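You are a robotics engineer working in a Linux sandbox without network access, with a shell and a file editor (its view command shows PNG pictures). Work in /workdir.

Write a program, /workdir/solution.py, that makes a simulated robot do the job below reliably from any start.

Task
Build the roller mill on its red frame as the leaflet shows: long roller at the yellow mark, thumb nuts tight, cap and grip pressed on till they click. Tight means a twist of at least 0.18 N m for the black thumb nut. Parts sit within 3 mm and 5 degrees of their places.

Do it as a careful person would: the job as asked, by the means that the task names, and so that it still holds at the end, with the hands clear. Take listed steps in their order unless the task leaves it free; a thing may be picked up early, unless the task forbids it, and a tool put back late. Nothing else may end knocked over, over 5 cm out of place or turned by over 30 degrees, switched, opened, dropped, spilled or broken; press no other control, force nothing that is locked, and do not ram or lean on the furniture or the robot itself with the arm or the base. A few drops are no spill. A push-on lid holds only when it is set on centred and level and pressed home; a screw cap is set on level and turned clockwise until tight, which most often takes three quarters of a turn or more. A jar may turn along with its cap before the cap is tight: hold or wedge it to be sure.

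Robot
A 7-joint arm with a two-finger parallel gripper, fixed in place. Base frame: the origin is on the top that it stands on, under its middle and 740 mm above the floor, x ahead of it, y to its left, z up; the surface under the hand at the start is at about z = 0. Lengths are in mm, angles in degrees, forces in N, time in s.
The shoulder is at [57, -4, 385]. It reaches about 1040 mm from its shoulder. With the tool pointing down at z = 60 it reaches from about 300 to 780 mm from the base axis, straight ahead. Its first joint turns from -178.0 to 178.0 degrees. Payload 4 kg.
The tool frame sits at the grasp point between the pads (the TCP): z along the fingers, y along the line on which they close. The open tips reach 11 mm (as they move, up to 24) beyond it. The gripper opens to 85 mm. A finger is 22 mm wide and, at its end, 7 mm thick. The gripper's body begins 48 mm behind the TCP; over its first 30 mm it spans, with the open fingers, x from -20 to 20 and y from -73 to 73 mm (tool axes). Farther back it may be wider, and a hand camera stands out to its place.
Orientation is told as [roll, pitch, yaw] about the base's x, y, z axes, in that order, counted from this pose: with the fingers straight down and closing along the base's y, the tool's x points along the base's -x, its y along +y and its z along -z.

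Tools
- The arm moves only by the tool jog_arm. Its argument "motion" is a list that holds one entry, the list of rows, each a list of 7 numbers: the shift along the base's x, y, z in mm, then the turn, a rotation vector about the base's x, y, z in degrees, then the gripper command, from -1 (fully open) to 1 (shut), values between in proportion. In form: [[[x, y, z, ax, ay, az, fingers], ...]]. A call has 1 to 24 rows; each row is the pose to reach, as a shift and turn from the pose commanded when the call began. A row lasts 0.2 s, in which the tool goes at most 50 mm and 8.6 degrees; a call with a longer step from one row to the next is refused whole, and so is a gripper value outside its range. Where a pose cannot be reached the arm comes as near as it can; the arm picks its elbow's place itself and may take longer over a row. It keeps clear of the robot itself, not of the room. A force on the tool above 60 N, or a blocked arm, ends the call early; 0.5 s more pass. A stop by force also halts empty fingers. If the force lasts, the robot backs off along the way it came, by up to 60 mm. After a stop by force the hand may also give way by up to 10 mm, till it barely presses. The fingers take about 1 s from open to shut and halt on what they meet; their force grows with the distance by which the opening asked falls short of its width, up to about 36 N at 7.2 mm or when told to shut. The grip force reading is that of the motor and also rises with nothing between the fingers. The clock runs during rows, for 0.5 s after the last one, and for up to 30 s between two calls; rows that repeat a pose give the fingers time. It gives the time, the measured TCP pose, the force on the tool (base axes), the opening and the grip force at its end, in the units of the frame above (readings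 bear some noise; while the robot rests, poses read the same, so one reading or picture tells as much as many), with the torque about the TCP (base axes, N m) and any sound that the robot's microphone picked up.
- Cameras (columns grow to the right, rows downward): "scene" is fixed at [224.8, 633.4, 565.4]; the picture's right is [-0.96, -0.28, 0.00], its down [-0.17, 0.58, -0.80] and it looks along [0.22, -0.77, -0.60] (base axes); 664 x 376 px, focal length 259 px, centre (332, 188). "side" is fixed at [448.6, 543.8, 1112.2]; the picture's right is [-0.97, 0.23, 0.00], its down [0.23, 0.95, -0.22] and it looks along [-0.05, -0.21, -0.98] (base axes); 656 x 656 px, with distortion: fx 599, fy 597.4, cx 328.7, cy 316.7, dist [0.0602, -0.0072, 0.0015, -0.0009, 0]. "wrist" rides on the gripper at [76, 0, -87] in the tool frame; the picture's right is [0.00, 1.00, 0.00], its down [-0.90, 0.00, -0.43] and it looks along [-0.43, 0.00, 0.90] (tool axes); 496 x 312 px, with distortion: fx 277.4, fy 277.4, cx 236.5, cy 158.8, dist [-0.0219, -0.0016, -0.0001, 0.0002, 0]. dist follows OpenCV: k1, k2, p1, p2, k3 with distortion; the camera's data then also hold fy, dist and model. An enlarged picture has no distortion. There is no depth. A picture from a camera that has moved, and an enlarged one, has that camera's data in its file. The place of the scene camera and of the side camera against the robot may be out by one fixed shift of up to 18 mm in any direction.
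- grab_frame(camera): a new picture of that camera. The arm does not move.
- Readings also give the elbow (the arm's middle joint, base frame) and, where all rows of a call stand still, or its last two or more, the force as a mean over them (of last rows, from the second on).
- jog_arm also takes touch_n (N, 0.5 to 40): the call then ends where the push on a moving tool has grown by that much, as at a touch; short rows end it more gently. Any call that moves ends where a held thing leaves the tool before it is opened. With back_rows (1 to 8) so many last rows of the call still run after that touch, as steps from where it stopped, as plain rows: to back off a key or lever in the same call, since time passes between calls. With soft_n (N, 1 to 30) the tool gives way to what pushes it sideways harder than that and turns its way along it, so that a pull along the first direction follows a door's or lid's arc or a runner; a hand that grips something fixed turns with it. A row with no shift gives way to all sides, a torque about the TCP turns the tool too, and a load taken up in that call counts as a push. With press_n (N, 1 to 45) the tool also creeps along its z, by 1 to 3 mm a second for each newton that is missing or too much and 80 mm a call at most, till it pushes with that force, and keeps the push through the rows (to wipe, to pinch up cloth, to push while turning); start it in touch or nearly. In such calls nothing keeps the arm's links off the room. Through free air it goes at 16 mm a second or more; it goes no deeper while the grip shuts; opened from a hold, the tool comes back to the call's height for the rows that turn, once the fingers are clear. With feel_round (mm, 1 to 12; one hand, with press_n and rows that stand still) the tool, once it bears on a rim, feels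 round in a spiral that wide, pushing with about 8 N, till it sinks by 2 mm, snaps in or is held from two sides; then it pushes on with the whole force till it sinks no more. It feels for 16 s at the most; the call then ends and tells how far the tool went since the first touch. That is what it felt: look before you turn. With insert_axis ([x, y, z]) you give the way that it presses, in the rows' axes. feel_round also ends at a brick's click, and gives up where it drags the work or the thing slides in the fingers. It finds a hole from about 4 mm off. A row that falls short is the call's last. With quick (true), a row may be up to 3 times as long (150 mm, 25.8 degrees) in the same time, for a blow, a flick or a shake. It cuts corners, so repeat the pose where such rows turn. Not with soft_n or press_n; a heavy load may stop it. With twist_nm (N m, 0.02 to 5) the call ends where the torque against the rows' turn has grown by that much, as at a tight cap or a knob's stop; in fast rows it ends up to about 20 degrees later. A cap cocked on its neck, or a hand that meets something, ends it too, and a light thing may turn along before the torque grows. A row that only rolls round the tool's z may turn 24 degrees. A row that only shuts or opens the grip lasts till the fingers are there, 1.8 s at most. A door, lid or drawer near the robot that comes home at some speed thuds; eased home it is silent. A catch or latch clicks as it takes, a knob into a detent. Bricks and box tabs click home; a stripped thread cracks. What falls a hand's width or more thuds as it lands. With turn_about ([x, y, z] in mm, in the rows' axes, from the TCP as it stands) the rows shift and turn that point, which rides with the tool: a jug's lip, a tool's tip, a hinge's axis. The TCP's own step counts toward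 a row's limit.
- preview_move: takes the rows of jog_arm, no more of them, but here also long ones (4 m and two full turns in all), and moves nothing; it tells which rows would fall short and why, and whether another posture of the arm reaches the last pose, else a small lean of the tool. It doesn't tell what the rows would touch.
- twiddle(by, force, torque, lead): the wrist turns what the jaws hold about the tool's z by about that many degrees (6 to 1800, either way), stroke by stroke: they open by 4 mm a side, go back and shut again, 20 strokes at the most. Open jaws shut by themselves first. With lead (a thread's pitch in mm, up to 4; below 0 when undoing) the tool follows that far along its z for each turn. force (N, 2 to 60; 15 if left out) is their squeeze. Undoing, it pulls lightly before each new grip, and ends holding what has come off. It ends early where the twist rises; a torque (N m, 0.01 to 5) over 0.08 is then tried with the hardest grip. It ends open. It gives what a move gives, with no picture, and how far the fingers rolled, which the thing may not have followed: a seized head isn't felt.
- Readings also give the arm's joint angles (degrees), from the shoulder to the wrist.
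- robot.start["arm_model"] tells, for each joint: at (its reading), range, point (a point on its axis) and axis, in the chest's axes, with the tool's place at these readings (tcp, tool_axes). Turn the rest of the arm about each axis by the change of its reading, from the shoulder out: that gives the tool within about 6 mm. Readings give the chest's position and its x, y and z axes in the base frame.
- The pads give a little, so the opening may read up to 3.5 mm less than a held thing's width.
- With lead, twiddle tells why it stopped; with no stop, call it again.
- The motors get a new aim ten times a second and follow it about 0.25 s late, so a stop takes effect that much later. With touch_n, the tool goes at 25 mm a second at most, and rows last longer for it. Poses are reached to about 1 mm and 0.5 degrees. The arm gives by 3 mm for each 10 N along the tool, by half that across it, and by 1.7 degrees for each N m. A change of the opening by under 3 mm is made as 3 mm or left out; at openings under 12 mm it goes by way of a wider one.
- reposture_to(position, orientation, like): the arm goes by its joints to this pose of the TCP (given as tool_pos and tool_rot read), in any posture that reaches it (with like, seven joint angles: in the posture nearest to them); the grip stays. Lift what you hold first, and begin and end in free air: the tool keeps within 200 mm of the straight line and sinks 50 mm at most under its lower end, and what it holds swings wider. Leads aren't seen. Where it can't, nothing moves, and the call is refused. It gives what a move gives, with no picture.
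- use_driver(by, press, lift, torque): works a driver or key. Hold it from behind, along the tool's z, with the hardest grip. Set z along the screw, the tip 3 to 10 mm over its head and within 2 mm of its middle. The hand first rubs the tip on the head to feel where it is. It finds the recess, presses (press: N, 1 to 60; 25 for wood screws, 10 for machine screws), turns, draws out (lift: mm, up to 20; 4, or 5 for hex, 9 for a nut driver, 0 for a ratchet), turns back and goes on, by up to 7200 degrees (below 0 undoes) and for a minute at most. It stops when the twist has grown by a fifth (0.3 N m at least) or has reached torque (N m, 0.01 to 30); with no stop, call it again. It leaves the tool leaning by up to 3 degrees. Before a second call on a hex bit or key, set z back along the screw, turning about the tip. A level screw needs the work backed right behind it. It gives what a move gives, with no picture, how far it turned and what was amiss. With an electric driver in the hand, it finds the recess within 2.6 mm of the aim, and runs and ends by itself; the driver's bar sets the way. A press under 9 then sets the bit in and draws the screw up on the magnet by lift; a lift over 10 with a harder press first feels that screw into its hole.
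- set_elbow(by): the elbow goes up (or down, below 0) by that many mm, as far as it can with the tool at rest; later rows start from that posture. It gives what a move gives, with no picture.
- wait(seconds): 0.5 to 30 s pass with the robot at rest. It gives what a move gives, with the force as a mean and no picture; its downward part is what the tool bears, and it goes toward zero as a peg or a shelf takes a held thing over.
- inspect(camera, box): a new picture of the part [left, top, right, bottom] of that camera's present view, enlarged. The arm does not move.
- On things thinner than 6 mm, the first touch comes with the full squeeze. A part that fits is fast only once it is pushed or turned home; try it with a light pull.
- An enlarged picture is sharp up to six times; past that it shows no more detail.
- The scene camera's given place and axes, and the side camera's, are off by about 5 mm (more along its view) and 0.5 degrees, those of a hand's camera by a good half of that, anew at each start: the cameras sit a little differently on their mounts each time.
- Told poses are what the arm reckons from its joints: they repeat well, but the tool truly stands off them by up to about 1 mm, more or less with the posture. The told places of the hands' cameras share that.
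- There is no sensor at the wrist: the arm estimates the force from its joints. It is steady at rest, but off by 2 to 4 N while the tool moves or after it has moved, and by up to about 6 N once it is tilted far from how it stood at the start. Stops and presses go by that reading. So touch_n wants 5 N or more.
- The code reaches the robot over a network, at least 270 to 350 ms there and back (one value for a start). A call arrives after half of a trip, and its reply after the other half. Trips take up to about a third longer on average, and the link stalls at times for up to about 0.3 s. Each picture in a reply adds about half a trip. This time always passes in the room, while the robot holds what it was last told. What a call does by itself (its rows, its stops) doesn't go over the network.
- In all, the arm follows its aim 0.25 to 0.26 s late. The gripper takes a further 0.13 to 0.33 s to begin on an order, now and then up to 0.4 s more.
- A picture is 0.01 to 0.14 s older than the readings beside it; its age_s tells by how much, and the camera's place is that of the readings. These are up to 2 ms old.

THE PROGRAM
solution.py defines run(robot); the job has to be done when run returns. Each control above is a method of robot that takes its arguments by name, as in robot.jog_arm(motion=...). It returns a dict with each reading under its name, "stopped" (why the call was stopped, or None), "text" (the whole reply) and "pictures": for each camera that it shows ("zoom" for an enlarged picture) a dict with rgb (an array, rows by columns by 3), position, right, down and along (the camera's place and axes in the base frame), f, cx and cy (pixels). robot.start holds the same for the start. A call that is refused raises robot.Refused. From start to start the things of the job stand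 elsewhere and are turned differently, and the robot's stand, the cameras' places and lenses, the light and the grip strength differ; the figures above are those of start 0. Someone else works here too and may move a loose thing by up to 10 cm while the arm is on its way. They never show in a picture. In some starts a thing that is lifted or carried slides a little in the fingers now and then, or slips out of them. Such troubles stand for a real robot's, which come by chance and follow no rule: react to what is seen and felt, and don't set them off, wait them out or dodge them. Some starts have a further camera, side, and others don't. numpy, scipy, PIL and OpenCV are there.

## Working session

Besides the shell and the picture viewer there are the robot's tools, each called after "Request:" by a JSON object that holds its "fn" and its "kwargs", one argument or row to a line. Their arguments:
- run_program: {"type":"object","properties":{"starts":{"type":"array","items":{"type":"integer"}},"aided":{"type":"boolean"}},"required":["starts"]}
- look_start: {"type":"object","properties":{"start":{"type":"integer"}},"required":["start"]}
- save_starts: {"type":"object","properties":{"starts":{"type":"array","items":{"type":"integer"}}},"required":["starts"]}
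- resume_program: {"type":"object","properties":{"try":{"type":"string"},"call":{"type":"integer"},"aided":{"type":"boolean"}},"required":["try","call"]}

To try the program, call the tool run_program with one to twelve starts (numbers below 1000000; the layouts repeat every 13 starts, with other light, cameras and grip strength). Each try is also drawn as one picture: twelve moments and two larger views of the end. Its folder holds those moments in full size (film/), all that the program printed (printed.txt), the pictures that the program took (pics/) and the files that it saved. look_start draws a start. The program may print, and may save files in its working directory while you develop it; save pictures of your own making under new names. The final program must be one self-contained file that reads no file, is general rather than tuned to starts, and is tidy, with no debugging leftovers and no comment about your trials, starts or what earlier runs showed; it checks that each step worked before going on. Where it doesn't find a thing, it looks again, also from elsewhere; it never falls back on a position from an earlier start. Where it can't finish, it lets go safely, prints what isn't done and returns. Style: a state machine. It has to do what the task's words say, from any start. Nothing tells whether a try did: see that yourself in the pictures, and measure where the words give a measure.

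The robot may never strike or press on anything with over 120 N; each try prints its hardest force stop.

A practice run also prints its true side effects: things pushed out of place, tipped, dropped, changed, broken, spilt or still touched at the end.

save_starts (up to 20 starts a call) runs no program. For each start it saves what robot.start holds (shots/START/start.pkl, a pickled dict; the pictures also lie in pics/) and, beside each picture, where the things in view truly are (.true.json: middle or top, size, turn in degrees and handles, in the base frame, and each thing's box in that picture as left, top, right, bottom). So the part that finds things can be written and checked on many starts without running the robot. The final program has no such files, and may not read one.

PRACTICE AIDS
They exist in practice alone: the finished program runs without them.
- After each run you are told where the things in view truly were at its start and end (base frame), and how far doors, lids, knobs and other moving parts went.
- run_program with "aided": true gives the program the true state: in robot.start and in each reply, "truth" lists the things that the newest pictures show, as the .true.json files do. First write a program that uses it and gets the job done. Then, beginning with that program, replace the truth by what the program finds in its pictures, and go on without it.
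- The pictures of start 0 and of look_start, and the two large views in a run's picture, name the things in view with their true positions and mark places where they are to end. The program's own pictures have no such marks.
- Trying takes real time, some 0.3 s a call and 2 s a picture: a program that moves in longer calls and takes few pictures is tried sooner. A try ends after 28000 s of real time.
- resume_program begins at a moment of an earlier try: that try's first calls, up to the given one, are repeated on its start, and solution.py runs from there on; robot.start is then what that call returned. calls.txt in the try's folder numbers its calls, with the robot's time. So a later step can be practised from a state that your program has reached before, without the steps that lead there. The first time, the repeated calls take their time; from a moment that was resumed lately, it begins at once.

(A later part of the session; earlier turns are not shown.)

```bash
cd /workdir && cat src/d_fit* src/f_world* src/j_steps* dev/debug.py
```

```text
# ---------------------------------------------------------------- pictures and edge fitting


class View:
    """An undistorted picture and the pose of its camera (x right, y down, z along)."""

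    def __init__(self, picture, told=None, correction=np.eye(4)):
        axes = np.array([picture["right"], picture["down"], picture["along"]]).T
        self.told = rigid(Rotation.from_matrix(axes).as_matrix(), picture["position"]) if told is None else told
        self.correct(correction)
        self.rgb = np.asarray(picture["rgb"], np.float32)
        self.focal, self.centre = picture["f"], np.array([picture["cx"], picture["cy"]]) - 0.5
        self.size = np.array(self.rgb.shape[1::-1])
        self.hand = []  # the fingers, where they are in the picture
        self.fields = {}

    def correct(self, correction):
        self.pose = self.told @ correction
        self.eye = self.pose[:3, 3]
        vars(self).pop("ground", None)

    def two_tone(self, mask):
        """The same view with a mask in place of its picture."""
        view = copy(self)
        view.rgb, view.fields = np.dstack([mask * np.float32(100) + 50] * 3), {}
        return view

    def pixels(self, in_camera):
        return in_camera[:, :2] / np.maximum(in_camera[:, 2:], 1.0) * self.focal + self.centre

    def project(self, points):
        return self.pixels(apply(inverse(self.pose), np.atleast_2d(points)))

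    def covers(self, pixels, border=3):
        return np.all((pixels > border) & (pixels < self.size - 1 - border), axis=-1)

    def on_level(self, pixels, z):
        """The points at this height that pixels show."""
        rays = (np.asarray(pixels) - self.centre) / self.focal @ self.pose[:3, :2].T + self.pose[:3, 2]
        return self.eye + rays * (z - self.eye[2]) / np.minimum(rays[..., 2:], -0.02)

    @cached_property
    def ground(self):
        """For each pixel, the point that it would show of a bare table."""
        return self.on_level(np.dstack(np.meshgrid(*map(np.arange, self.size))), 0.0)

    @cached_property
    def blueness(self):
        """About 0.4 on the table, 0 on grey things, below -0.3 on warm ones."""
        smooth = cv2.GaussianBlur(self.rgb, (0, 0), 0.9) + 10
        return np.log(smooth[..., 2] / smooth[..., 0])

    def covered(self, blockers, grow):
        """The pixels in which these things stand before the table."""
        ground = self.ground[::2, ::2]
        coarse = hidden(blockers, ground.reshape(-1, 3), self.eye, grow).reshape(ground.shape[:2])
        return coarse.repeat(2, 0).repeat(2, 1)[:self.size[1], :self.size[0]]

    def field(self, blur):
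        """The colour structure tensor (xx, yy, xy), in units of the picture's grain."""
        if blur not in self.fields:
            smooth = cv2.GaussianBlur(np.sqrt(self.rgb + 6), (0, 0), blur)
            gx, gy = cv2.Scharr(smooth, -1, 1, 0) / 32, cv2.Scharr(smooth, -1, 0, 1) / 32
            tensor = np.dstack([(gx * gx).sum(2), (gy * gy).sum(2), (gx * gy).sum(2)])
            grain = 6 * np.median(tensor[..., 0] + tensor[..., 1]) + (0.08 / blur) ** 2
            self.fields[blur] = (tensor / grain).astype(np.float32)
        return self.fields[blur]


def sample(image, pixels):
    pixels = np.atleast_3d(pixels.astype(np.float32)) if pixels.ndim == 3 else pixels.astype(np.float32)[:, None]
    return cv2.remap(image, pixels, None, cv2.INTER_LINEAR, borderMode=cv2.BORDER_CONSTANT)


def hidden(blockers, points, eye, grow=0.4):
    """Whether any of the (shape, pose) pairs lies between each point and the eye."""
    covered = np.zeros(len(points), bool)
    for shape, pose in blockers:
        local, own_eye = apply(inverse(pose), points), apply(inverse(pose), eye)
        middle, radius = shape.ball
        rays = unit(local - own_eye)
        near = ~covered & (norm(np.cross(rays, middle - own_eye)) < radius + grow)
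        if near.any():
            covered[near] = shape.hides(local[near], own_eye, grow)
    return covered


def seen_edges(view, shape, in_camera, blockers=()):
    """The shape's unhidden edge points, their pixels and their normals in the picture."""
    points, tangents = shape.edges(inverse(in_camera)[:3, 3])
    pixels = view.pixels(apply(in_camera, points))
    along = unit(view.pixels(apply(in_camera, points + 0.2 * tangents)) - pixels)
    free = view.covers(pixels)
    free[free] = ~hidden([*blockers, *view.hand], apply(view.pose @ in_camera, points[free]), view.eye)
    return points[free], pixels[free], along[free, ::-1] * (1, -1)


def edge_offsets(view, pixels, normals, reach):
    """How far along each normal the likeliest edge lies, and how clear it is (0 to 1)."""
    offsets = np.arange(-np.ceil(2 * reach) - 1, np.ceil(2 * reach) + 1.5, 1.0)
    tensor = sample(view.field(1.0), pixels[:, None] + offsets[:, None] * normals[:, None])
    nx, ny = normals[:, :1], normals[:, 1:]
    across = np.maximum(tensor[..., 0] * nx * nx + tensor[..., 1] * ny * ny + 2 * tensor[..., 2] * nx * ny, 0)
    total = tensor[..., 0] + tensor[..., 1]
    strength = np.sqrt(across)
    before, here, after = strength[:, :-2], strength[:, 1:-1], strength[:, 2:]
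    clear = (across / (total + 1) * (across / (total + 1e-6)) ** 3)[:, 1:-1] * ((here >= before) & (here > after))
    place = offsets[1:-1] + np.clip(0.5 * (before - after) / np.minimum(before - 2 * here + after, -1e-6), -0.5, 0.5)
    best = np.argmax(clear * (here + 1e-6) ** 0.25 * np.exp(-0.5 * (place / reach) ** 2), axis=1)
    rows = np.arange(len(pixels))
    return place[rows, best], clear[rows, best]


def adjust(terms, spread, reaches=(4, 3, 2, 1.5, 1.2, 1, 1)):
    """Finds the parameters that lay models on their edges.

    A term is (view, shape, function from the parameters to the shape's pose in the camera, blockers);
    spread tells how far each parameter may lie from zero. Gives the parameters and each term's match.
    """
    spread = np.asarray(spread, float)
    values, matches = np.zeros(len(spread)), []
    for reach in reaches:
        normal, right, matches = np.diag(spread ** -2.0), -values * spread ** -2.0, []
        for view, shape, place, blockers in terms:
            points, pixels, normals = seen_edges(view, shape, place(values), blockers)
            if len(points) < 8:
                matches.append(0.0)
                continue
            offsets, clear = edge_offsets(view, pixels, normals, reach)
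            slopes = np.array([np.sum((view.pixels(apply(place(values + 0.01 * e), points)) - pixels) * normals, 1) / 0.01
                               for e in np.eye(len(spread))]).T
            weights = clear / (1 + (offsets / (0.7 * reach)) ** 2) ** 2 * min(1, 150 / len(points)) / reach ** 2
            normal += slopes.T @ (slopes * weights[:, None])
            right += slopes.T @ (offsets * weights)
            matches.append(float(np.mean(clear * np.exp(-0.5 * (offsets / 1.2) ** 2))))
        values = values + np.linalg.solve(normal, right)
    return values, matches


def locate(views, shape, pose, spread, blockers=(), reaches=(4, 3, 2, 1.5, 1.2, 1, 1), axes=np.eye(4)):
    """Shifts and turns a pose, along these axes, till the shape fits the pictures. Gives it and its match.

    A spread of nine values also lets the later pictures be shifted against the first.
    """
    pivot = rigid(axes[:3, :3], apply(pose, shape.ball[0]))
    from_pivot = inverse(pivot) @ pose

    def placer(view):
        to_view, later = inverse(view.pose) @ pivot, view is not views[0]
        return lambda values: to_view @ shift(*values[6:] * later) @ nudge(values[:6]) @ from_pivot

    values, matches = adjust([(view, shape, placer(view), blockers) for view in views], np.maximum(spread, 1e-3), reaches)
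    return pivot @ nudge(values[:6]) @ from_pivot, float(np.mean(matches))


def best(fits):
    """Of pairs that end in a match, the one with the best."""
    return max(fits, key=lambda pair: pair[1], default=(None, 0.0))


def slide(view, shape, pose, reach, blockers=(), blur=1.6):
    """Slides the shape on its level by up to reach (mm) to where it fits best. Gives the score and the pose."""
    points, pixels, normals = seen_edges(view, shape, inverse(view.pose) @ pose, blockers)
    if len(pixels) < 12:
        return 0.0, pose
    every = max(1, len(pixels) // 160)
    pixels, normals = pixels[::every], normals[::every]
    stride = max(1, int(blur))
    span = int(min(reach * view.focal / norm(pose[:3, 3] - view.eye), 250) / stride) + 1
    tensor = view.field(blur)[::stride, ::stride]
    total = tensor[..., 0] + tensor[..., 1] + 2
    cosine, sine = (np.pad(part / total, span + 1) for part in (tensor[..., 0] - tensor[..., 1], 2 * tensor[..., 2]))
    score = np.zeros((2 * span + 1, 2 * span + 1), np.float32)
    for (u, v), (nx, ny) in zip(np.rint(pixels / stride).astype(int) + 1, normals.astype(np.float32)):
        window = np.s_[v:v + 2 * span + 1, u:u + 2 * span + 1]
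        score += (nx * nx - ny * ny) * cosine[window] + 2 * nx * ny * sine[window]
    v, u = np.unravel_index(np.argmax(score), score.shape)
    middle = apply(pose, points.mean(0))
    moved = view.on_level(view.project(middle)[0] + (np.array([u, v]) - span) * stride, middle[2])
    return float(score[v, u] / len(pixels)), shift(*(moved - middle)) @ pose


def triangulate(views, shape, pose, reaches, blockers):
    """Shifts a pose to where the rays meet on which two pictures show the shape. Gives the score and the pose."""
    slid = [slide(view, shape, pose, reach, blockers, 2.0) for view, reach in zip(views, reaches)]
    rays = [unit(apply(there, shape.ball[0]) - view.eye) for view, (_, there) in zip(views, slid)]
    across = [np.eye(3) - np.outer(ray, ray) for ray in rays]
    middle = np.linalg.lstsq(sum(across), sum(each @ view.eye for each, view in zip(across, views)), rcond=None)[0]
    return sum(score for score, _ in slid), shift(*middle - apply(pose, shape.ball[0])) @ pose


# ---------------------------------------------------------------- what is known of the room

FREE_AIR = 18.0  # the room that hand and load keep on their long ways
LINK_RADIUS = 47.0


class World:
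    """The things found so far, and the table as far as it has been seen."""

    def __init__(self):
        self.things = [Thing(STAND, np.eye(4), loose=False)]
        self.table = np.zeros((0, 3))  # its outline, anticlockwise
        self.walls = np.zeros((0, 4))
        self.unknown_below = 290.0  # the height under which unseen things may stand
        self.refused = []  # postures
        self.clutter = []  # places where something was seen that is no part of the job
        self.add_table(STAND.corners * (1, 1, 0))

    def all(self, kind):
        return [thing for thing in self.things if thing.kind is kind]

    def one(self, kind):
        return next(iter(self.all(kind)), None)

    def loose(self, kind=None):
        return [thing for thing in self.things if thing.loose and kind in (None, thing.kind)]

    def tops(self):
        return [thing for kind in (PLATE, FRAME, TRAY) for thing in self.all(kind) if not thing.loose]

    def blockers(self, *skip):
        return [(thing.kind.shape, thing.pose) for thing in self.things if thing not in skip]

    def add_table(self, points):
        """Widens the known table. Behind the frame and at both ends, what lies beyond it counts as wall."""
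        points = np.vstack([self.table, points])
        self.table = points[cv2.convexHull(points[:, :2].astype(np.float32), returnPoints=False).ravel()]
        frame = self.one(FRAME)
        if frame:
            along, front = frame.pose[:3, 0] * (1, 1, 0), frame.pose[:3, 1] * (1, 1, 0)
            self.walls = np.array([[*way, -(self.table @ way).min()] for way in (front, along, -along)])

    def inside_table(self, points):
        """How far each point lies within the table's outline."""
        outline = self.table[:, :2].astype(np.float32)
        return np.array([cv2.pointPolygonTest(outline, (float(x), float(y)), True) for x, y, _ in points])

    def level(self, point):
        """The height of the table, the tray or the mill under this point."""
        for thing in self.tops():
            tops = [high[2] for low, high in thing.kind.shape.blocks[:2]
                    if np.all(abs(apply(inverse(thing.pose), point)[:2] - (low + high)[:2] / 2) < (high - low)[:2] / 2)]
            if tops:
                return thing.pose[2, 3] + max(tops)
        return 0.0

    def holds_something(self, point):
        return any(thing.kind.shape.distance(apply(inverse(thing.pose), [point]))[0] < 0 for thing in self.things
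                   if norm(thing.middle - point) < norm(thing.kind.size))

    def bears(self, thing, level):
        """Whether a thing can rest there, at this level, without being inside another one."""
        under = [self.level(thing.middle + 5 * heading(a)) for a in range(0, 360, 90)]
        return level in under and not self.holds_something(thing.middle) and self.inside_table([thing.middle])[0] > 3

    def clearance(self, points, skip=(), wary=0.0, enough=FREE_AIR, table=True):
        """How far the points stay from everything; wary adds to the berth of what is not firmly placed."""
        columns = np.ascontiguousarray(points.T)
        low, high = columns.min(1), columns.max(1)
        least = min(enough, low[2] - self.unknown_below) if table else enough
        if len(self.walls):
            least = min(least, ((self.walls[:, :3] @ columns).min(1) + self.walls[:, 3]).min() - 9)
        for thing in self.things:
            kind = thing.kind
            berth = kind.berth + (1.5 if thing.loose else 0) + (wary if thing.loose or kind.berth else 0)
            middle, half = thing.middle, abs(thing.pose[:3, :3]) @ kind.size / 2 + max(least + berth, 0)
            if thing not in skip and np.all(middle + half > low) and np.all(middle - half < high):
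                near = points[np.all(abs(columns - middle[:, None]) < half[:, None], axis=0)]
                if len(near):
                    least = min(least, kind.shape.distance(apply(inverse(thing.pose), near)).min() - berth)
        return least

    def link_room(self, joints):
        """How far the arm's links stay from everything."""
        if any(abs(joints - refused)[:4].max() < 10 for refused in self.refused):
            return -LINK_RADIUS
        elbow, wrist, tool = skeleton(joints)
        ends = (SHOULDER, elbow), (elbow, wrist), (wrist, apply(tool, (0, 0, -220)))
        points = np.vstack([np.linspace(a, b, 9)[2:] for a, b in ends])
        return self.clearance(points, enough=LINK_RADIUS + FREE_AIR) - LINK_RADIUS

    def posture(self, *poses):
        """The easiest joint angles for the first pose with which the arm also reaches the others, or None."""
        for swivel in (0, -30, 30, -60, 60, -90, 90):
            joints, strain = postures(np.array(poses), swivel)
            if (np.isfinite(strain).all() and np.all(np.ptp(joints, axis=0) < [70] * 6 + [200])
                    and all(self.link_room(each) >= FREE_AIR - 2 for each in joints)):
                return joints[0]
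        return None


def easiness(poses):
    """For each tool pose, the least strain with which the arm reaches it."""
    return np.min([postures(poses, swivel)[1] for swivel in (0, -30, 30, -60, 60, -90, 90)], axis=0)


# ---------------------------------------------------------------- the leaflet's steps

LOOK_HEIGHT = 34.0  # from this far above the mill the camera sees under a held part
CRANK_TURN = 60.0


@dataclass(eq=False)
class Step:
    name: str
    kind: Kind
    at: tuple  # its place on its carrier
    entry: float  # how far above that place it first meets the mill
    carrier: "Step" = None  # the frame if none
    most_lean: float = 30.0
    sweep: tuple = (0,)  # the turns that the hand makes with it
    thing: Thing = None  # the part, once it is in place
    troubles: int = 0


def leaflet_steps():
    def pair(kind, offset, z, entry, **more):
        return [Step(f"{kind.name} at the {side} side", kind, (x, 0, z), entry, **more)
                for side, x in (("marked", offset), ("other", -offset))]

    def on_rollers(name, kind, z, entries, **more):
        return [Step(f"{name} on the {roller.kind.name}", kind, (0, 0, z), entry, roller, **more)
                for roller, entry in zip(rollers, entries)]

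    bushes = pair(BUSH, HOLE, 19.8, 10.2)
    rollers = [Step(kind.name, kind, (0, 0, 4.1), 14, bush) for kind, bush in zip((LONG_ROLLER, SHORT_ROLLER), bushes)]
    crank = Step("crank", CRANK, (0, 0, 120), 18, rollers[0], most_lean=23, sweep=(0, -10, 10))
    return [*bushes, *pair(PANEL, SLOT, 30, 11.5), *rollers, *on_rollers("washer", WASHER, 74.3, (64, 45)),
            *pair(TUBE, ROD, 30, 96.3), Step("bearing plate", PLATE, (0, 0, 104), 58),
            *on_rollers("upper bush", BUSH, 82, (56, 37)), *pair(NUT, ROD, 116, 10.3, most_lean=0, sweep=(0, -30, 50, 100, 150)),
            *on_rollers("gear", GEAR, 100, (38, 19), most_lean=15, sweep=(0, -35, -18, 18, 35)), crank,
            Step("grip", GRIP, (CRANK_PIN, 0, 9), 27, crank, most_lean=7), Step("cap", CAP, (0, 0, 130), 8, rollers[0], most_lean=0)]


import pickle, time, re
np.set_printoptions(precision=2, suppress=True, linewidth=190)
_LOG = dict(file=None, views=[], t0=time.time())


def note(*a):
    if _LOG["file"] is None:
        _LOG["file"] = open("log.txt", "w")
    print(f"[{time.time() - _LOG['t0']:.0f}]", *[round(float(x), 2) if isinstance(x, (float, np.floating)) else x for x in a], file=_LOG["file"], flush=True)


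def extra(text):
    known = ("t:", "tool_", "wrist_force", "moment", "finger_gap", "grip_force", "joint angles", "elbow", "chest", "joints allow", "mean force", "stopped:", "picture", "zoom")
    return " | ".join(l for l in text.split("\n") if l.strip() and not l.strip().startswith(known))[:400]


def keep(view, arm):
    view.number = len(_LOG["views"])
    _LOG["views"].append(1)
    ok, png = cv2.imencode(".png", view.rgb.astype(np.uint8))
    state = [(t.kind.name, t.pose, t.loose) for t in arm.world.things]
    with open("views.pkl", "ab") as f:
        pickle.dump(dict(png=png, given=view.given, told=view.told, pose=view.pose, f=view.focal, c=view.centre, gap=arm.gap, hand=arm.pose, state=state,
                         joints=arm.joints, table=arm.world.table, below=arm.world.unknown_below, load=arm.load.kind.name if arm.load else None, hold=arm.hold), f)


def mark(job, state):
    w = job.world
    idx = lambda t: None if t is None or t not in w.things else w.things.index(t)
    d = dict(state=state.name, things=[(t.kind.name, t.pose, t.loose) for t in w.things], table=w.table, below=w.unknown_below,
             steps=[idx(s.thing) for s in job.mill.steps], correction=job.camera.correction, mount=job.camera.mount, blue=job.finder.blue,
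             calls=_LOG.get("calls", 0), lens=_LOG["lens"], step=job.mill.next_step().name if job.mill.next_step() else "",  hand=job.arm.pose, aim=job.arm.aim, opening=job.arm.opening, joints=job.arm.joints, gap=job.arm.gap, focus=job.focus)
    with open("marks.pkl", "ab") as f:
        pickle.dump(d, f)


RESUME = None


class Counted:
    def __init__(self, robot):
        self._robot, self.start, self.Refused = robot, dict(robot.start), robot.Refused
        if RESUME:
            _LOG["calls"] = RESUME["calls"]
            self.start["pictures"] = {"wrist": dict(RESUME["lens"], rgb=np.zeros((312, 496, 3), np.uint8))}
        _LOG["lens"] = {k: v for k, v in self.start["pictures"]["wrist"].items() if k != "rgb"}

    def __getattr__(self, name):
        def call(**kw):
            _LOG["calls"] = _LOG.get("calls", 0) + 1
            return getattr(self._robot, name)(**kw)
        return call


def restore(job, state):
    d = RESUME
    if not d:
        return state
    kinds = {k.name: k for k in globals().values() if isinstance(k, Kind)}
    w = job.world
    w.things = [Thing(kinds[n], p, l) for n, p, l in d["things"]]
    w.add_table(d["table"])
    w.unknown_below = d["below"]
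    for s, i in zip(job.mill.steps, d["steps"]):
        s.thing = None if i is None else w.things[i]
    job.camera.correction, job.camera.mount, job.finder.blue, job.focus = d["correction"], d["mount"], d["blue"], d["focus"]
    job.arm.aim, job.arm.opening = d["aim"], d["opening"]
    return State[d["state"]]
```

```bash
cd /workdir && cat src/g_arm* src/i_plan*
```

```text
# ---------------------------------------------------------------- the arm

DOWN = np.diag([-1.0, 1.0, -1.0])
WIDE_OPEN = 85.0
EASY_RADIUS = 480.0
GIVE = 0.3  # mm along the tool for each newton


class Trouble(Exception):
    """Something did not go as planned; the state machine takes stock and goes on."""


def hand_turn(yaw, lean=0.0):
    """The tool pointing down, leant about the line on which the fingers close; above 0 the camera sinks."""
    return spin(z=yaw) @ spin(y=-lean) @ rigid(DOWN)


def waypoints(pose, joints):
    """Postures above and round a pose, and toward the middle of the arm's reach, by which a way may lead."""
    inward = unit(pose[:3, 3] * (1, 1, 0)) * (EASY_RADIUS - norm(pose[:2, 3]))
    upright = turned_about(pose, pose[:3, 3], swing(pose[:3, 2], -UP))
    poses = np.array([shift(*inward * share + UP * rise) @ start
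                      for start, share, rise in product((pose, upright), (0, 0.3, 1), (25, 60, 110, 170, 250, 350))]
                     + [shift(*heading(way) * far + UP * rise) @ pose
                        for way, (far, rise) in product(range(0, 360, 45), ((45, 0), (45, 30), (45, 110), (95, 15), (140, 60)))])
    return np.vstack([found[np.isfinite(strain)] for found, strain in (postures(poses, swivel) for swivel in (joints[2], 0))])


class Arm:
    def __init__(self, robot, world):
        self.robot, self.world = robot, world
        self.load = None  # the held thing
        self.hold = None  # its pose in the tool's frame
        self.heard_click = False
        self.read(robot.start)
        self.aim, self.opening = self.pose, self.gap

    def read(self, reply):
        turn = Rotation.from_euler("xyz", reply["tool_rot"], degrees=True).as_matrix()
        self.pose = rigid(turn @ DOWN, reply["tool_pos"])
        self.joints, self.force = np.array(reply["joint angles"]), np.array(reply["wrist_force"])
        self.gap, self.text = reply["finger_gap"], reply["text"]
        self.heard_click |= any(sound in self.text.partition("heard:")[2] for sound in ("click", "snap"))
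        self.at_rest = False
        note("   read", reply["t"], self.pose[:3, 3], "F", self.force, "gap", self.gap, reply["stopped"] or "", extra(self.text))  #D
        if self.load:
            self.load.pose = self.pose @ self.hold
        if "left the tool" in (reply["stopped"] or ""):
            self.aim = self.pose
            raise Trouble("the part slipped out of the fingers")
        return reply["stopped"]

    def rest(self):
        """Lets the arm come to rest, so that the readings hold for the next pictures."""
        if not self.at_rest:
            self.read(self.robot.wait(seconds=0.5))
            self.at_rest = True

    def jog(self, rows, **options):
        fingers_at = float(np.clip(1 - 2 * self.opening / WIDE_OPEN, -1, 1))
        return self.read(self.robot.jog_arm(motion=[[[*map(float, row), fingers_at] for row in rows]], **options))

    def line(self, goal, pace=25.0, **options):
        """Moves straight, by pace mm a row; tells whether it got there."""
        while True:
            start = self.aim
            move = np.r_[goal[:3, 3] - start[:3, 3], rotvec(goal @ inverse(start))]
            count = int(max(norm(move[:3]) / pace, norm(move[3:]) / min(6, pace))) + 1
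            rows = np.outer(np.arange(1, min(count, 24) + 1) / count, move)
            stopped = self.jog(rows, **options)
            self.aim = shift(*rows[-1, :3]) @ turned_about(start, start[:3, 3], spin(*rows[-1, 3:]))
            if stopped or norm((self.pose - self.aim)[:3, 3]) > 5 or norm(rotvec(self.pose @ inverse(self.aim))) > 3:
                self.aim = self.pose
                return False
            if count <= 24:
                return True

    def go(self, goal, pace=25.0, **options):
        if not self.line(goal, pace, **options):
            raise Trouble("the hand was stopped on its way")

    def settle(self, goal):
        """Goes to a pose and takes out the error that the readings still show."""
        self.go(goal, 4, touch_n=12)
        for _ in range(2):
            self.rest()
            note("    settle", (goal - self.pose)[:3, 3], rotvec(goal @ inverse(self.pose)))  #D
            if norm((goal - self.pose)[:3, 3]) > 0.3:
                self.go(goal @ inverse(self.pose) @ self.aim, 0.3)

    def press(self, way, forces):
        """Pushes this way, harder and harder, till a click is heard, and eases off again; tells whether one was."""
        for force in forces:
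            if not self.heard_click:
                self.jog(np.zeros((12, 6)), press_n=force, insert_axis=way.tolist())
        self.ease_off()
        return self.heard_click

    def ease_off(self):
        """Takes back what the arm has given under a push."""
        for _ in range(5):
            self.rest()
            along = self.force @ self.pose[:3, 2]
            if along < -3:
                self.jog([[*GIVE * along * self.pose[:3, 2], 0, 0, 0]])
        self.aim = self.pose

    def grip(self, opening):
        self.opening = opening
        self.jog(np.zeros((4, 6)))

    def outline(self):
        """Points on the hand and its load, in the tool's frame."""
        points = hand_points(round(self.gap))
        return np.vstack([points, apply(self.hold, self.load.kind.shape.skin)]) if self.load else points

    def route(self, pose, joints, margin):
        """The shortest way to a posture that keeps this far from all known things, as a list of postures, or None."""
        world, points = self.world, self.outline()[::2]

        def room(posture, hand):
            placed = apply(hand, points)
            return np.array([world.clearance(placed, (self.load,), table=False), world.link_room(posture),
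                             placed[:, 2].min() - world.unknown_below])

        ends = [(room(posture, hand), hand[:3, 3]) for posture, hand in ((self.joints, self.pose), (joints, pose))]

        def free(posture):
            hand = skeleton(posture)[2]
            near_ends = np.min([there - 4 + margin * norm(hand[:3, 3] - at) / 140 for there, at in ends], axis=0)
            return np.all(room(posture, hand) >= np.minimum(margin, near_ends))

        @lru_cache(maxsize=None)
        def clear(a, b):
            between = np.linspace(stops[a], stops[b], int(lengths[a, b] / 2) + 1)[1:-1]
            return all(map(free, chain(between[4::8], between)))

        stops = np.vstack([waypoints(self.pose, self.joints), waypoints(pose, joints)])
        stops = stops[np.unique(np.rint(stops / 3), return_index=True, axis=0)[1]]
        stops = np.array([self.joints, joints, *filter(free, stops)])
        lengths = norm((stops[:, None] - stops) * (1, 1, 1, 1, 0.6, 0.6, 0.2)) + 6
        for _ in range(800):
            toward = dijkstra(lengths, indices=1, return_predecessors=True)[1]
            path = [0]
            while toward[path[-1]] >= 0:
                path.append(toward[path[-1]])
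            if path[-1] != 1:
                break
            blocked = next((leg for leg in zip(path, path[1:]) if not clear(*leg)), None)
            if blocked is None:
                return list(stops[path])
            lengths[blocked] = lengths[blocked[::-1]] = np.inf
        return None

    def travel(self, pose, joints):
        """Goes by the joints to a pose in free air; tells whether it found a way there."""
        route = self.route(pose, joints, FREE_AIR - 4) or self.route(pose, joints, FREE_AIR / 3)
        if not route:
            note("  no route to", pose[:3, 3], joints)  #D
            return False
        note("  travel", len(route) - 1, "legs to", pose[:3, 3], joints, [skeleton(q)[2][:3, 3].round().tolist() for q in route[1:-1]])  #D
        stops = [q for a, b in zip(route, route[1:]) for q in np.linspace(a, b, int(abs(b - a)[:6].max() / 55) + 2)[1:]]
        return all(self.swing_to(skeleton(stop)[2], stop) for stop in stops[:-1]) and self.swing_to(pose, joints)

    def swing_to(self, pose, joints):
        """Moves by the joints; a posture that the robot refuses is left out of later plans."""
        angles = Rotation.from_matrix(pose[:3, :3] @ DOWN).as_euler("xyz", degrees=True)
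        try:
            stopped = self.read(self.robot.reposture_to(position=pose[:3, 3].tolist(), orientation=angles.tolist(),
                                                        like=joints.tolist()))
        except self.robot.Refused:
            note("  REFUSED", self.joints, "->", joints)  #D
            self.world.refused.append(joints)
            return False
        self.aim = self.pose if stopped else pose
        if stopped:
            raise Trouble("the arm was stopped on its way")
        return True


# ---------------------------------------------------------------- the hand camera


class Camera:
    def __init__(self, robot, arm):
        self.robot, self.arm = robot, arm
        self.correction = np.eye(4)  # from the told pose of the camera to its true one
        self.lens = View(robot.start["pictures"]["wrist"])
        self.mount = inverse(arm.pose) @ self.lens.told

    def on_hand(self):
        return self.mount @ self.correction

    def facing(self):
        return bearing(-self.arm.pose[:3, 0])

    def look(self, points=None, margin=0.0, finest=4.5):
        """A picture of all that the camera sees, or of these points, enlarged to at most so many pixels a mm."""
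        self.arm.rest()
        size = self.lens.size
        middle, zoom = size / 2, 1.0
        if points is not None:
            in_camera = apply(inverse(self.arm.pose @ self.on_hand()), np.atleast_2d(points))
            pixels = np.clip(self.lens.pixels(in_camera), 0, size)
            scale = self.lens.focal / max(in_camera[:, 2].mean(), 60)
            span = np.ptp(pixels, axis=0) + 2 * margin * scale + 1
            middle, zoom = (pixels.min(0) + pixels.max(0)) / 2, np.clip(min(*size / span, finest / scale), 1, 5.95)
        half = size / zoom / 2
        middle = np.clip(middle, half, size - half)
        box = [int(round(edge)) for edge in (*(middle - half), *(middle + half))]
        reply = self.robot.inspect(camera="wrist", box=box)
        view = View(reply["pictures"]["zoom"], self.arm.pose @ self.mount, self.correction)
        view.given = View(reply["pictures"]["zoom"]).told  #D
        view.hand = [(fingers(round(self.arm.gap, 1)), self.arm.pose)]
        keep(view, self.arm)  #D
        return view

    def viewpoints(self, target, distance, slant, facing):
        """Poses and postures from which the camera has the target in plain view, best at this slant and facing."""
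        world = self.arm.world
        options = list(product(range(0, 360, 20), (-55, -40, -25, -12, 0, 15), (1.0, 1.15, 1.35)))
        poses, costs = [], []
        for yaw, lean, farther in options:
            pose = hand_turn(yaw, lean) @ shift(*-apply(self.mount, (0, -0.1 * distance, distance * farther)))
            poses.append(shift(*target) @ pose)
            costs.append(abs(abs(lean + 25) - slant) / 12 + 8 * (farther - 1) + (lean < -30)
                         + (0 if facing is None else abs(wrap(yaw - facing)) / 15))
        poses = np.array(poses)
        costs = np.array(costs) + easiness(poses) + norm(rotvec_between(poses, self.arm.pose)) / 180
        around = np.asarray(target) + [(0, 0, 10), (25, 0, 10), (-25, 0, 10), (0, 25, 10), (0, -25, 10)]
        tall = [(thing.kind.shape, thing.pose) for thing in world.things if thing.kind.berth]
        for pose in poses[np.argsort(costs)[:np.isfinite(costs).sum()]]:
            if (not hidden(tall, around, apply(pose, CAMERA_ON_HAND)).any()
                    and world.clearance(apply(pose, self.arm.outline()), (self.arm.load,)) >= FREE_AIR):
                joints = world.posture(pose)
                if joints is not None:
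                    yield pose, joints

    def go_see(self, target, distance, slant=0.0, facing=None):
        """Takes the camera to a viewpoint; tells whether there was one."""
        return any(self.arm.travel(*place) for place in islice(self.viewpoints(target, distance, slant, facing), 5))


# ---------------------------------------------------------------- planning holds and ways

MOST_LEAN = 60
STAGE_HEIGHT = 25.0


@dataclass(frozen=True)
class Care:
    """The margins of a plan."""
    wary: float = 0.0  # the extra room left to loose things
    room: float = 0.8  # the least room between the hand and what it is not to touch
    air: float = FREE_AIR  # the room from which on the arm may move by its joints
    drops: tuple = (0, 1, 2.5, 4)  # the heights above its target at which a thing may be let go


CARES = (Care(wary=6, drops=(0, 1)), Care(wary=6), Care(), Care(air=7))
LEAST_CARE = Care(room=0.1, air=6, drops=(0, 1, 2.5, 4, 6.5))


@dataclass
class Reach:
    """A pose of the hand at a thing, and the pose in free air from which it goes there in a straight line."""
    pose: np.ndarray
    gate: np.ndarray
    joints: np.ndarray  # at the gate
    opening: float
    drop: float = 0.0  # how far above its target a held thing is let go


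@dataclass
class Move:
    """How a thing is taken, and where it is put down for a new hold if it can't go straight to its seat.

    Without a hold, the shut fingertips press on it and drag it till they are at way_out.
    """
    thing: Thing
    hold: np.ndarray  # its pose in the tool
    width: float
    reach: Reach
    way_out: np.ndarray
    stage: list = None


@lru_cache(maxsize=None)
def holds(kind, flip, lean, upright):
    """The ways to hold a kind with the tool at this turn and lean to its axis, as (cost, its pose in the tool, width)."""
    found = []
    sine, cosine = abs(heading(lean)[1::-1])
    for number, (x, low, high, width) in enumerate(kind.pinches):
        if kind.balance and not upright and not low < kind.balance < high:
            continue
        contact = np.linspace((x, 0, low), (x, 0, high), 30)
        for aside, deeper in product((0, -3, 3, -6, 6, -8.5, 8.5), (-4, -3, -2, -1, 0, 1.5, 3, 4.5, 6, 8)):
            depth = cosine * (high - low) / 2 + deeper
            tool = shift(*contact.mean(0)) @ hand_turn(flip, lean) @ shift(aside, 0, depth - tip(width))
            across, _, along = apply(inverse(tool), contact).T
            share = np.mean((abs(across) < 10.5) & (along < tip(width) + 0.01 - 2.5 * sine))
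            if share * (high - low) >= min(0.45 * (high - low), 12):
                hands = [(round(width + 1.5), 0), (round(width + 10), 0), (round(width + 10), 8), (round(width + 10), 20)]
                points = np.vstack([fingers(gap).skin - UP * back for gap, back in hands])
                if kind.shape.distance(apply(tool, points)).min() > 0.4:
                    cost = 0.25 * abs(deeper - 6 * sine) + 0.08 * abs(aside) + 3 * (1 - share) + 1.2 * min(number, 1)
                    found.append((cost, inverse(tool), width))
    return sorted(found, key=lambda hold: hold[0])


def alike(kind, pose):
    """The poses in which a thing can be held in the same way."""
    level = abs(pose[2, 2]) > 0.95
    if kind.period in (180, 360):
        return np.array([pose @ spin(z=turn) for turn in range(0, 360, kind.period)])
    return np.array([pose @ spin(z=turn) for turn in (range(0, 360, 15) if level else bearing(pose[2]) + np.array([0, 180]))])


@lru_cache(maxsize=None)
def two_ends(across, length, height):
    """A lying thing of this size, as a block that is pinched from end to end."""
    shape = Shape().solid(-across / 2, across / 2, -length / 2, length / 2, -height / 2, height / 2)
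    return Kind("two ends", shape, ((0, -height / 5, height / 5, length),), period=180)


def handles(thing, turned):
    """What a thing can be held by: all of it (None), its handle or, if it lies and is not to be turned over, its two ends."""
    kind, axis = thing.kind, thing.pose[:3, 2]
    if kind.handle:
        return [None, kind.handle]
    if turned or abs(thing.tilt - 90) > 25 or kind.size[2] > WIDE_OPEN - 9:
        return [None]
    across = unit(np.cross(axis, UP))
    block = rigid(np.array([across, axis, np.cross(across, axis)]).T, thing.middle)
    return [None, (two_ends(*np.ptp(apply(inverse(block), thing.corners), axis=0).round(1)), inverse(thing.pose) @ block)]


def either_way(things):
    """The things, and a lying one whose ends are alike once more with its other end taken for its top."""
    for thing in things:
        yield thing
        if thing.kind.reversible and thing.tilt > 45:
            thing.pose = thing.upended
            yield thing


def lowest_tip(hand, width):
    return apply(hand, [(x, y, tip(width)) for x in (-11, 11) for y in (-width / 2, width / 2)])[:, 2].min()


class Planner:
    def __init__(self, world):
        self.world = world
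        self.care = Care()
        self.taken = ()  # the thing that the plan is about
        self.takings = {}  # what has been worked out for it
        self.failed = []  # poses of the hand that have been tried in vain

    def untried(self, poses, costs):
        """The indices of the poses that are within reach and have not failed, cheapest first."""
        return [k for k in np.argsort(costs)[:np.isfinite(costs).sum()] if all(apart(poses[k], pose) > 5 for pose in self.failed)]

    def touches(self, points):
        return self.world.clearance(points, self.taken, self.care.wary, self.care.room) < self.care.room

    def fits(self, pose, gaps):
        return not any(self.touches(apply(pose, hand_points(round(gap))[::every])) for every, gap in product((13, 1), gaps))

    def gate(self, pose, way, points, least, thing, passing):
        """The first pose along this way at which the points are in free air, if the passing ones touch nothing."""
        for distance in np.arange(6, 220, 6.0):
            moved = shift(*way * distance) @ pose
            if distance >= least and self.world.clearance(apply(moved, points), thing) >= self.care.air:
                return moved
            if self.touches(apply(moved, passing)):
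                return None
        return None

    def taking(self, thing, poses, width):
        """The easiest of these poses at which the hand can take the thing: (reach, way out), or None."""
        poses = (pose for pose in poses[self.untried(poses, easiness(poses))]
                 if self.fits(pose, (width + 8, width)) and self.world.posture(pose) is not None)
        socketed = thing.corners[:, 2].min() > 25 or thing.corners[:, 2].min() < self.world.level(thing.middle) - 3
        ways = [UP] + [unit(UP + heading(a)) for a in range(0, 360, 45) if not socketed]
        for vertical, opening, pose in product((False, True)[:1 + (thing.tilt < 15)], (min(width + 13, WIDE_OPEN), width + 8), islice(poses, 6)):
            if not self.fits(pose, (opening,)):
                continue
            fingers_open, fingers_shut = hand_points(round(opening)), hand_points(round(width))
            gate = self.gate(pose, UP if vertical else -pose[:3, 2], fingers_open, 48, (), fingers_open)
            loaded = np.vstack([fingers_shut, apply(inverse(pose) @ thing.pose, thing.kind.shape.skin)])
            for way in ways if gate is not None else ():
                way_out = self.gate(pose, way, loaded, 24, self.taken, fingers_shut if socketed else loaded)
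                joints = None if way_out is None else self.world.posture(gate, pose, way_out)
                if joints is not None:
                    return Reach(pose, gate, joints, opening), way_out
        return None

    def placing(self, thing, hold, width, targets, height, sweep):
        """The easiest way to put a held thing at one of the targets from this height above it, or None.

        The fingers let go a little above the target where they need the room; sweep lists the turns that the hand makes there.
        """
        self.taken, drops = (thing,), self.care.drops
        poses = np.array(targets) @ inverse(hold)
        loaded = np.vstack([hand_points(round(width)), apply(hold, thing.kind.shape.skin)])

        def turned(k, above):
            return [turned_about(shift(z=above) @ poses[k], targets[k][:3, 3], spin(z=angle)) for angle in sweep]

        swept = np.array([turned(k, 0) for k in range(len(poses))])
        costs = easiness(swept.reshape(-1, 4, 4)).reshape(len(poses), -1).max(1) + easiness(shift(z=height) @ poses)
        roomy = (k for k in self.untried(poses, costs) if all(self.fits(pose, (width + 6,)) for pose in turned(k, drops[-1])))
        for above, opening, k in product(drops, (width + 10, width + 6), islice(roomy, 8)):
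            hands = turned(k, above)
            if all(self.fits(pose, (opening, width)) for pose in hands):
                gate = self.gate(hands[0], UP, loaded, height - above, self.taken, hand_points(round(opening)))
                joints = None if gate is None else self.world.posture(gate, *hands)
                if joints is not None:
                    return Reach(hands[0], gate, joints, opening, above)
        return None

    def placing_as_held(self, thing, hold, width, targets, height, sweep):
        """The same for a thing that is in the fingers, which leaves less to choose."""
        for self.care in (*CARES[1:3], LEAST_CARE):
            reach = self.placing(thing, hold, width, targets, height, sweep)
            if reach:
                return reach
        return None

    def options(self, thing, kind, pose, targets, most_lean):
        """The holds on a kind at this pose that suit the targets too, as (poses of the hand, hold, width), best first."""
        sources, options = alike(kind, pose), []
        for lean, flip in product(np.arange(-180, 180, 7.5), (0, 180) if kind.period in (180, 360) else (0,)):
            at_source, at_target = (np.degrees(np.arccos(np.clip(-(np.array(poses) @ hand_turn(flip, lean))[:, 2, 2], -1, 1)))
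                                    for poses in (sources, targets))
            if at_source.min() > MOST_LEAN + 1 or at_target.min() > most_lean + 1:
                continue
            usable = []
            for cost, hold, width in holds(kind, flip, lean, thing.tilt < 15 and targets[0][2, 2] > 0.95):
                poses = sources[at_source <= MOST_LEAN + 1] @ inverse(hold)
                fall = max(0, 1 - lowest_tip(targets[np.argmin(at_target)] @ inverse(hold), width))
                if lowest_tip(poses[0], width) > self.world.level(thing.middle) + 1.25 and fall < 4:
                    usable.append((cost + fall / 2 + at_source.min() / 15 + at_target.min() / 15, poses, hold, width))
            ease = easiness(usable[0][1]).min() if usable else np.inf
            options += [(cost + ease, *rest) for cost, *rest in usable[:4] + usable[4:20:3] if np.isfinite(ease)]
        return [option[1:] for option in sorted(options, key=lambda option: option[0])]

    def move(self, thing, targets, height, most_lean, sweep=(0,), handle=None):
        """A way to take a thing that also serves to put it at one of the targets, or None."""
        self.taken = (thing,)
        kind, offset = handle or (thing.kind, np.eye(4))
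        for poses, hold, width in self.options(thing, kind, thing.pose @ offset, np.array(targets) @ offset, most_lean):
            key = thing, self.care.wary, self.care.air, poses.tobytes()
            if key not in self.takings:
                self.takings[key] = self.taking(thing, poses, width)
            if self.takings[key]:
                reach, way_out = self.takings[key]
                hold = inverse(reach.pose) @ thing.pose if thing.kind.period or handle else hold
                if self.placing(thing, hold, width, targets, height, sweep):
                    return Move(thing, hold, width, reach, way_out)
        return None

    def free_spots(self, thing):
        """Places on the bare table with room round them, where the arm works easily."""
        world = self.world
        spots = np.array([heading(a) * radius for a, radius in product(range(-90, 84, 4), range(420, 640, 30))])
        spots = spots[world.inside_table(spots) > 70]
        room = np.array([min([world.clearance(spot + [(0, 0, 1.0), (0, 0, 15.0), (0, 0, 60.0)], (thing,), 0, 110, False)]
                             + [norm(spot - place) - 30 for place in world.clutter]) for spot in spots])
        chosen = []
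        for k in np.argsort(norm(spots - thing.middle) / 30 - room):
            if room[k] > 0.5 * thing.kind.size[:2].max() + 25 and all(norm(spots[k] - spot) > 70 for spot in chosen):
                chosen.append(spots[k])
        return chosen[:4]

    def stages(self, thing):
        """Sets of poses in which a thing can be put down on the table: the most upright first, and last as it is now."""
        kind, spots = thing.kind, self.free_spots(thing)
        attitudes = [[spin(y=tilt) @ spin(z=roll) for roll in range(0, 360, {0: 180, 60: 15}.get(kind.period, kind.period) if tilt else 360)]
                     for tilt in kind.put_at]
        if thing.tilt > kind.put_at[0] - 10:
            attitudes.append([rigid(pose[:3, :3]) for pose in (thing.pose, *alike(kind, thing.pose)[:2])])
        for turns, spot in product(attitudes, spots):
            yield [shift(*spot) @ spin(z=yaw) @ rest for yaw, rest in product(range(0, 360, 30), map(kind.resting, turns))]

    def direct(self, thing, step, seats, cares=CARES):
        """A move that takes a thing to its seat, or None."""
        for self.care in cares:
            move = self.move(thing, seats, step.entry + LOOK_HEIGHT, step.most_lean, step.sweep)
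            if move:
                return move
        return None

    def leads_on(self, thing, stage, step, seats):
        """Those poses of a stage from which a thing can go on to its seat, or at least be put down more upright."""
        pose, care, verdicts = thing.pose, self.care, {}

        def verdict(there):
            axes = tuple(np.rint(10 * there[:3, 2 * (thing.kind.period < 180):3]).flat)
            if axes not in verdicts:
                thing.pose = there
                better = (each for each in self.stages(thing) if tilt_of(each[0]) < thing.tilt - 20)
                verdicts[axes] = bool(self.direct(thing, step, seats, CARES[2:3])
                                      or any(self.move(thing, each, STAGE_HEIGHT, MOST_LEAN) for each in islice(better, 1)))
            return verdicts[axes]

        kept = list(filter(verdict, stage))
        thing.pose, self.care = pose, care
        return kept

    def restage(self, thing, step, seats):
        """A move that puts a thing down out of the way, or where it is easier to take, or None."""
        for stage in self.stages(thing):
            turned = abs(tilt_of(stage[0]) - thing.tilt) > 1
            for self.care, handle in product(CARES[1:], handles(thing, turned)) if tilt_of(stage[0]) < thing.tilt + 1 else ():
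                move = stage and self.move(thing, stage, STAGE_HEIGHT, MOST_LEAN, handle=handle)
                if move and thing.kind is step.kind:
                    stage = self.leads_on(thing, stage, step, seats)
                    move = stage and self.move(thing, stage, STAGE_HEIGHT, MOST_LEAN, handle=handle)
                if move:
                    move.stage = stage
                    return move
        return None

    def dragging(self, thing):
        """A move that drags a thing toward a free spot, to where it has more room, or None."""
        world, skin = self.world, apply(thing.pose, thing.kind.shape.skin)
        self.taken, self.care = (thing,), CARES[-1]
        spots = np.array(self.free_spots(thing) + [EASY_RADIUS * unit(thing.middle)])
        top = thing.middle * (1, 1, 0) + UP * skin[norm((skin - thing.middle)[:, :2]) < 9, 2].max()

        def room(way):
            return world.clearance(skin + way, self.taken, 0, 80, False)

        ways = [heading(a) * far for a, far in product(range(0, 360, 15), (25, 50, 80))]
        ways = [way for way, inside in zip(ways, world.inside_table(thing.middle + ways)) if inside > min(60, norm(way))
                and all(room(way * share + 2 * UP) > min(room(2 * UP), 0) - 1.5 for share in steps(0.1, 1, 0.1))]
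        for way in sorted(ways, key=lambda way: norm(spots - thing.middle - way).min() / 4 - room(way + 12 * UP))[:12]:
            poses = np.array([shift(*top) @ hand_turn(bearing(way) + turn, lean) @ shift(-11 * np.sign(lean), 0, -tip(0))
                              for lean, turn in product((0, -20, 20, -40, 40), range(0, 360, 30))])
            for pose in poses[self.untried(poses, easiness(poses) + np.arange(len(poses)) / 6)]:
                if all(self.fits(shift(*way * share) @ pose, (0,)) for share in steps(0, 1, 0.2)):
                    gate = self.gate(pose, UP, hand_points(0), 24, (), hand_points(0))
                    joints = None if gate is None else world.posture(gate, pose, shift(*way) @ pose)
                    if joints is not None:
                        return Move(thing, None, 0, Reach(pose, gate, joints, 0), shift(*way) @ pose)
        return None

    def plan(self, step, seats):
        """The next move toward a step: its part to its seat or to a better place, else a neighbour out of the way, else a drag."""
        self.takings = {}
        things = sorted(self.world.loose(step.kind), key=lambda thing: (round(thing.tilt / 45), norm(thing.middle - seats[0][:3, 3])))
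        neighbours = [other for thing in things[:1] for other in self.world.loose()
                      if other not in things and thing.kind.shape.distance(apply(inverse(thing.pose), other.corners)).min() < 45]
        moves = chain((self.direct(thing, step, seats) for thing in either_way(things)),
                      (self.restage(thing, step, seats) for thing in either_way(things + neighbours)), map(self.dragging, things))
        return next(filter(None, moves), None)
```

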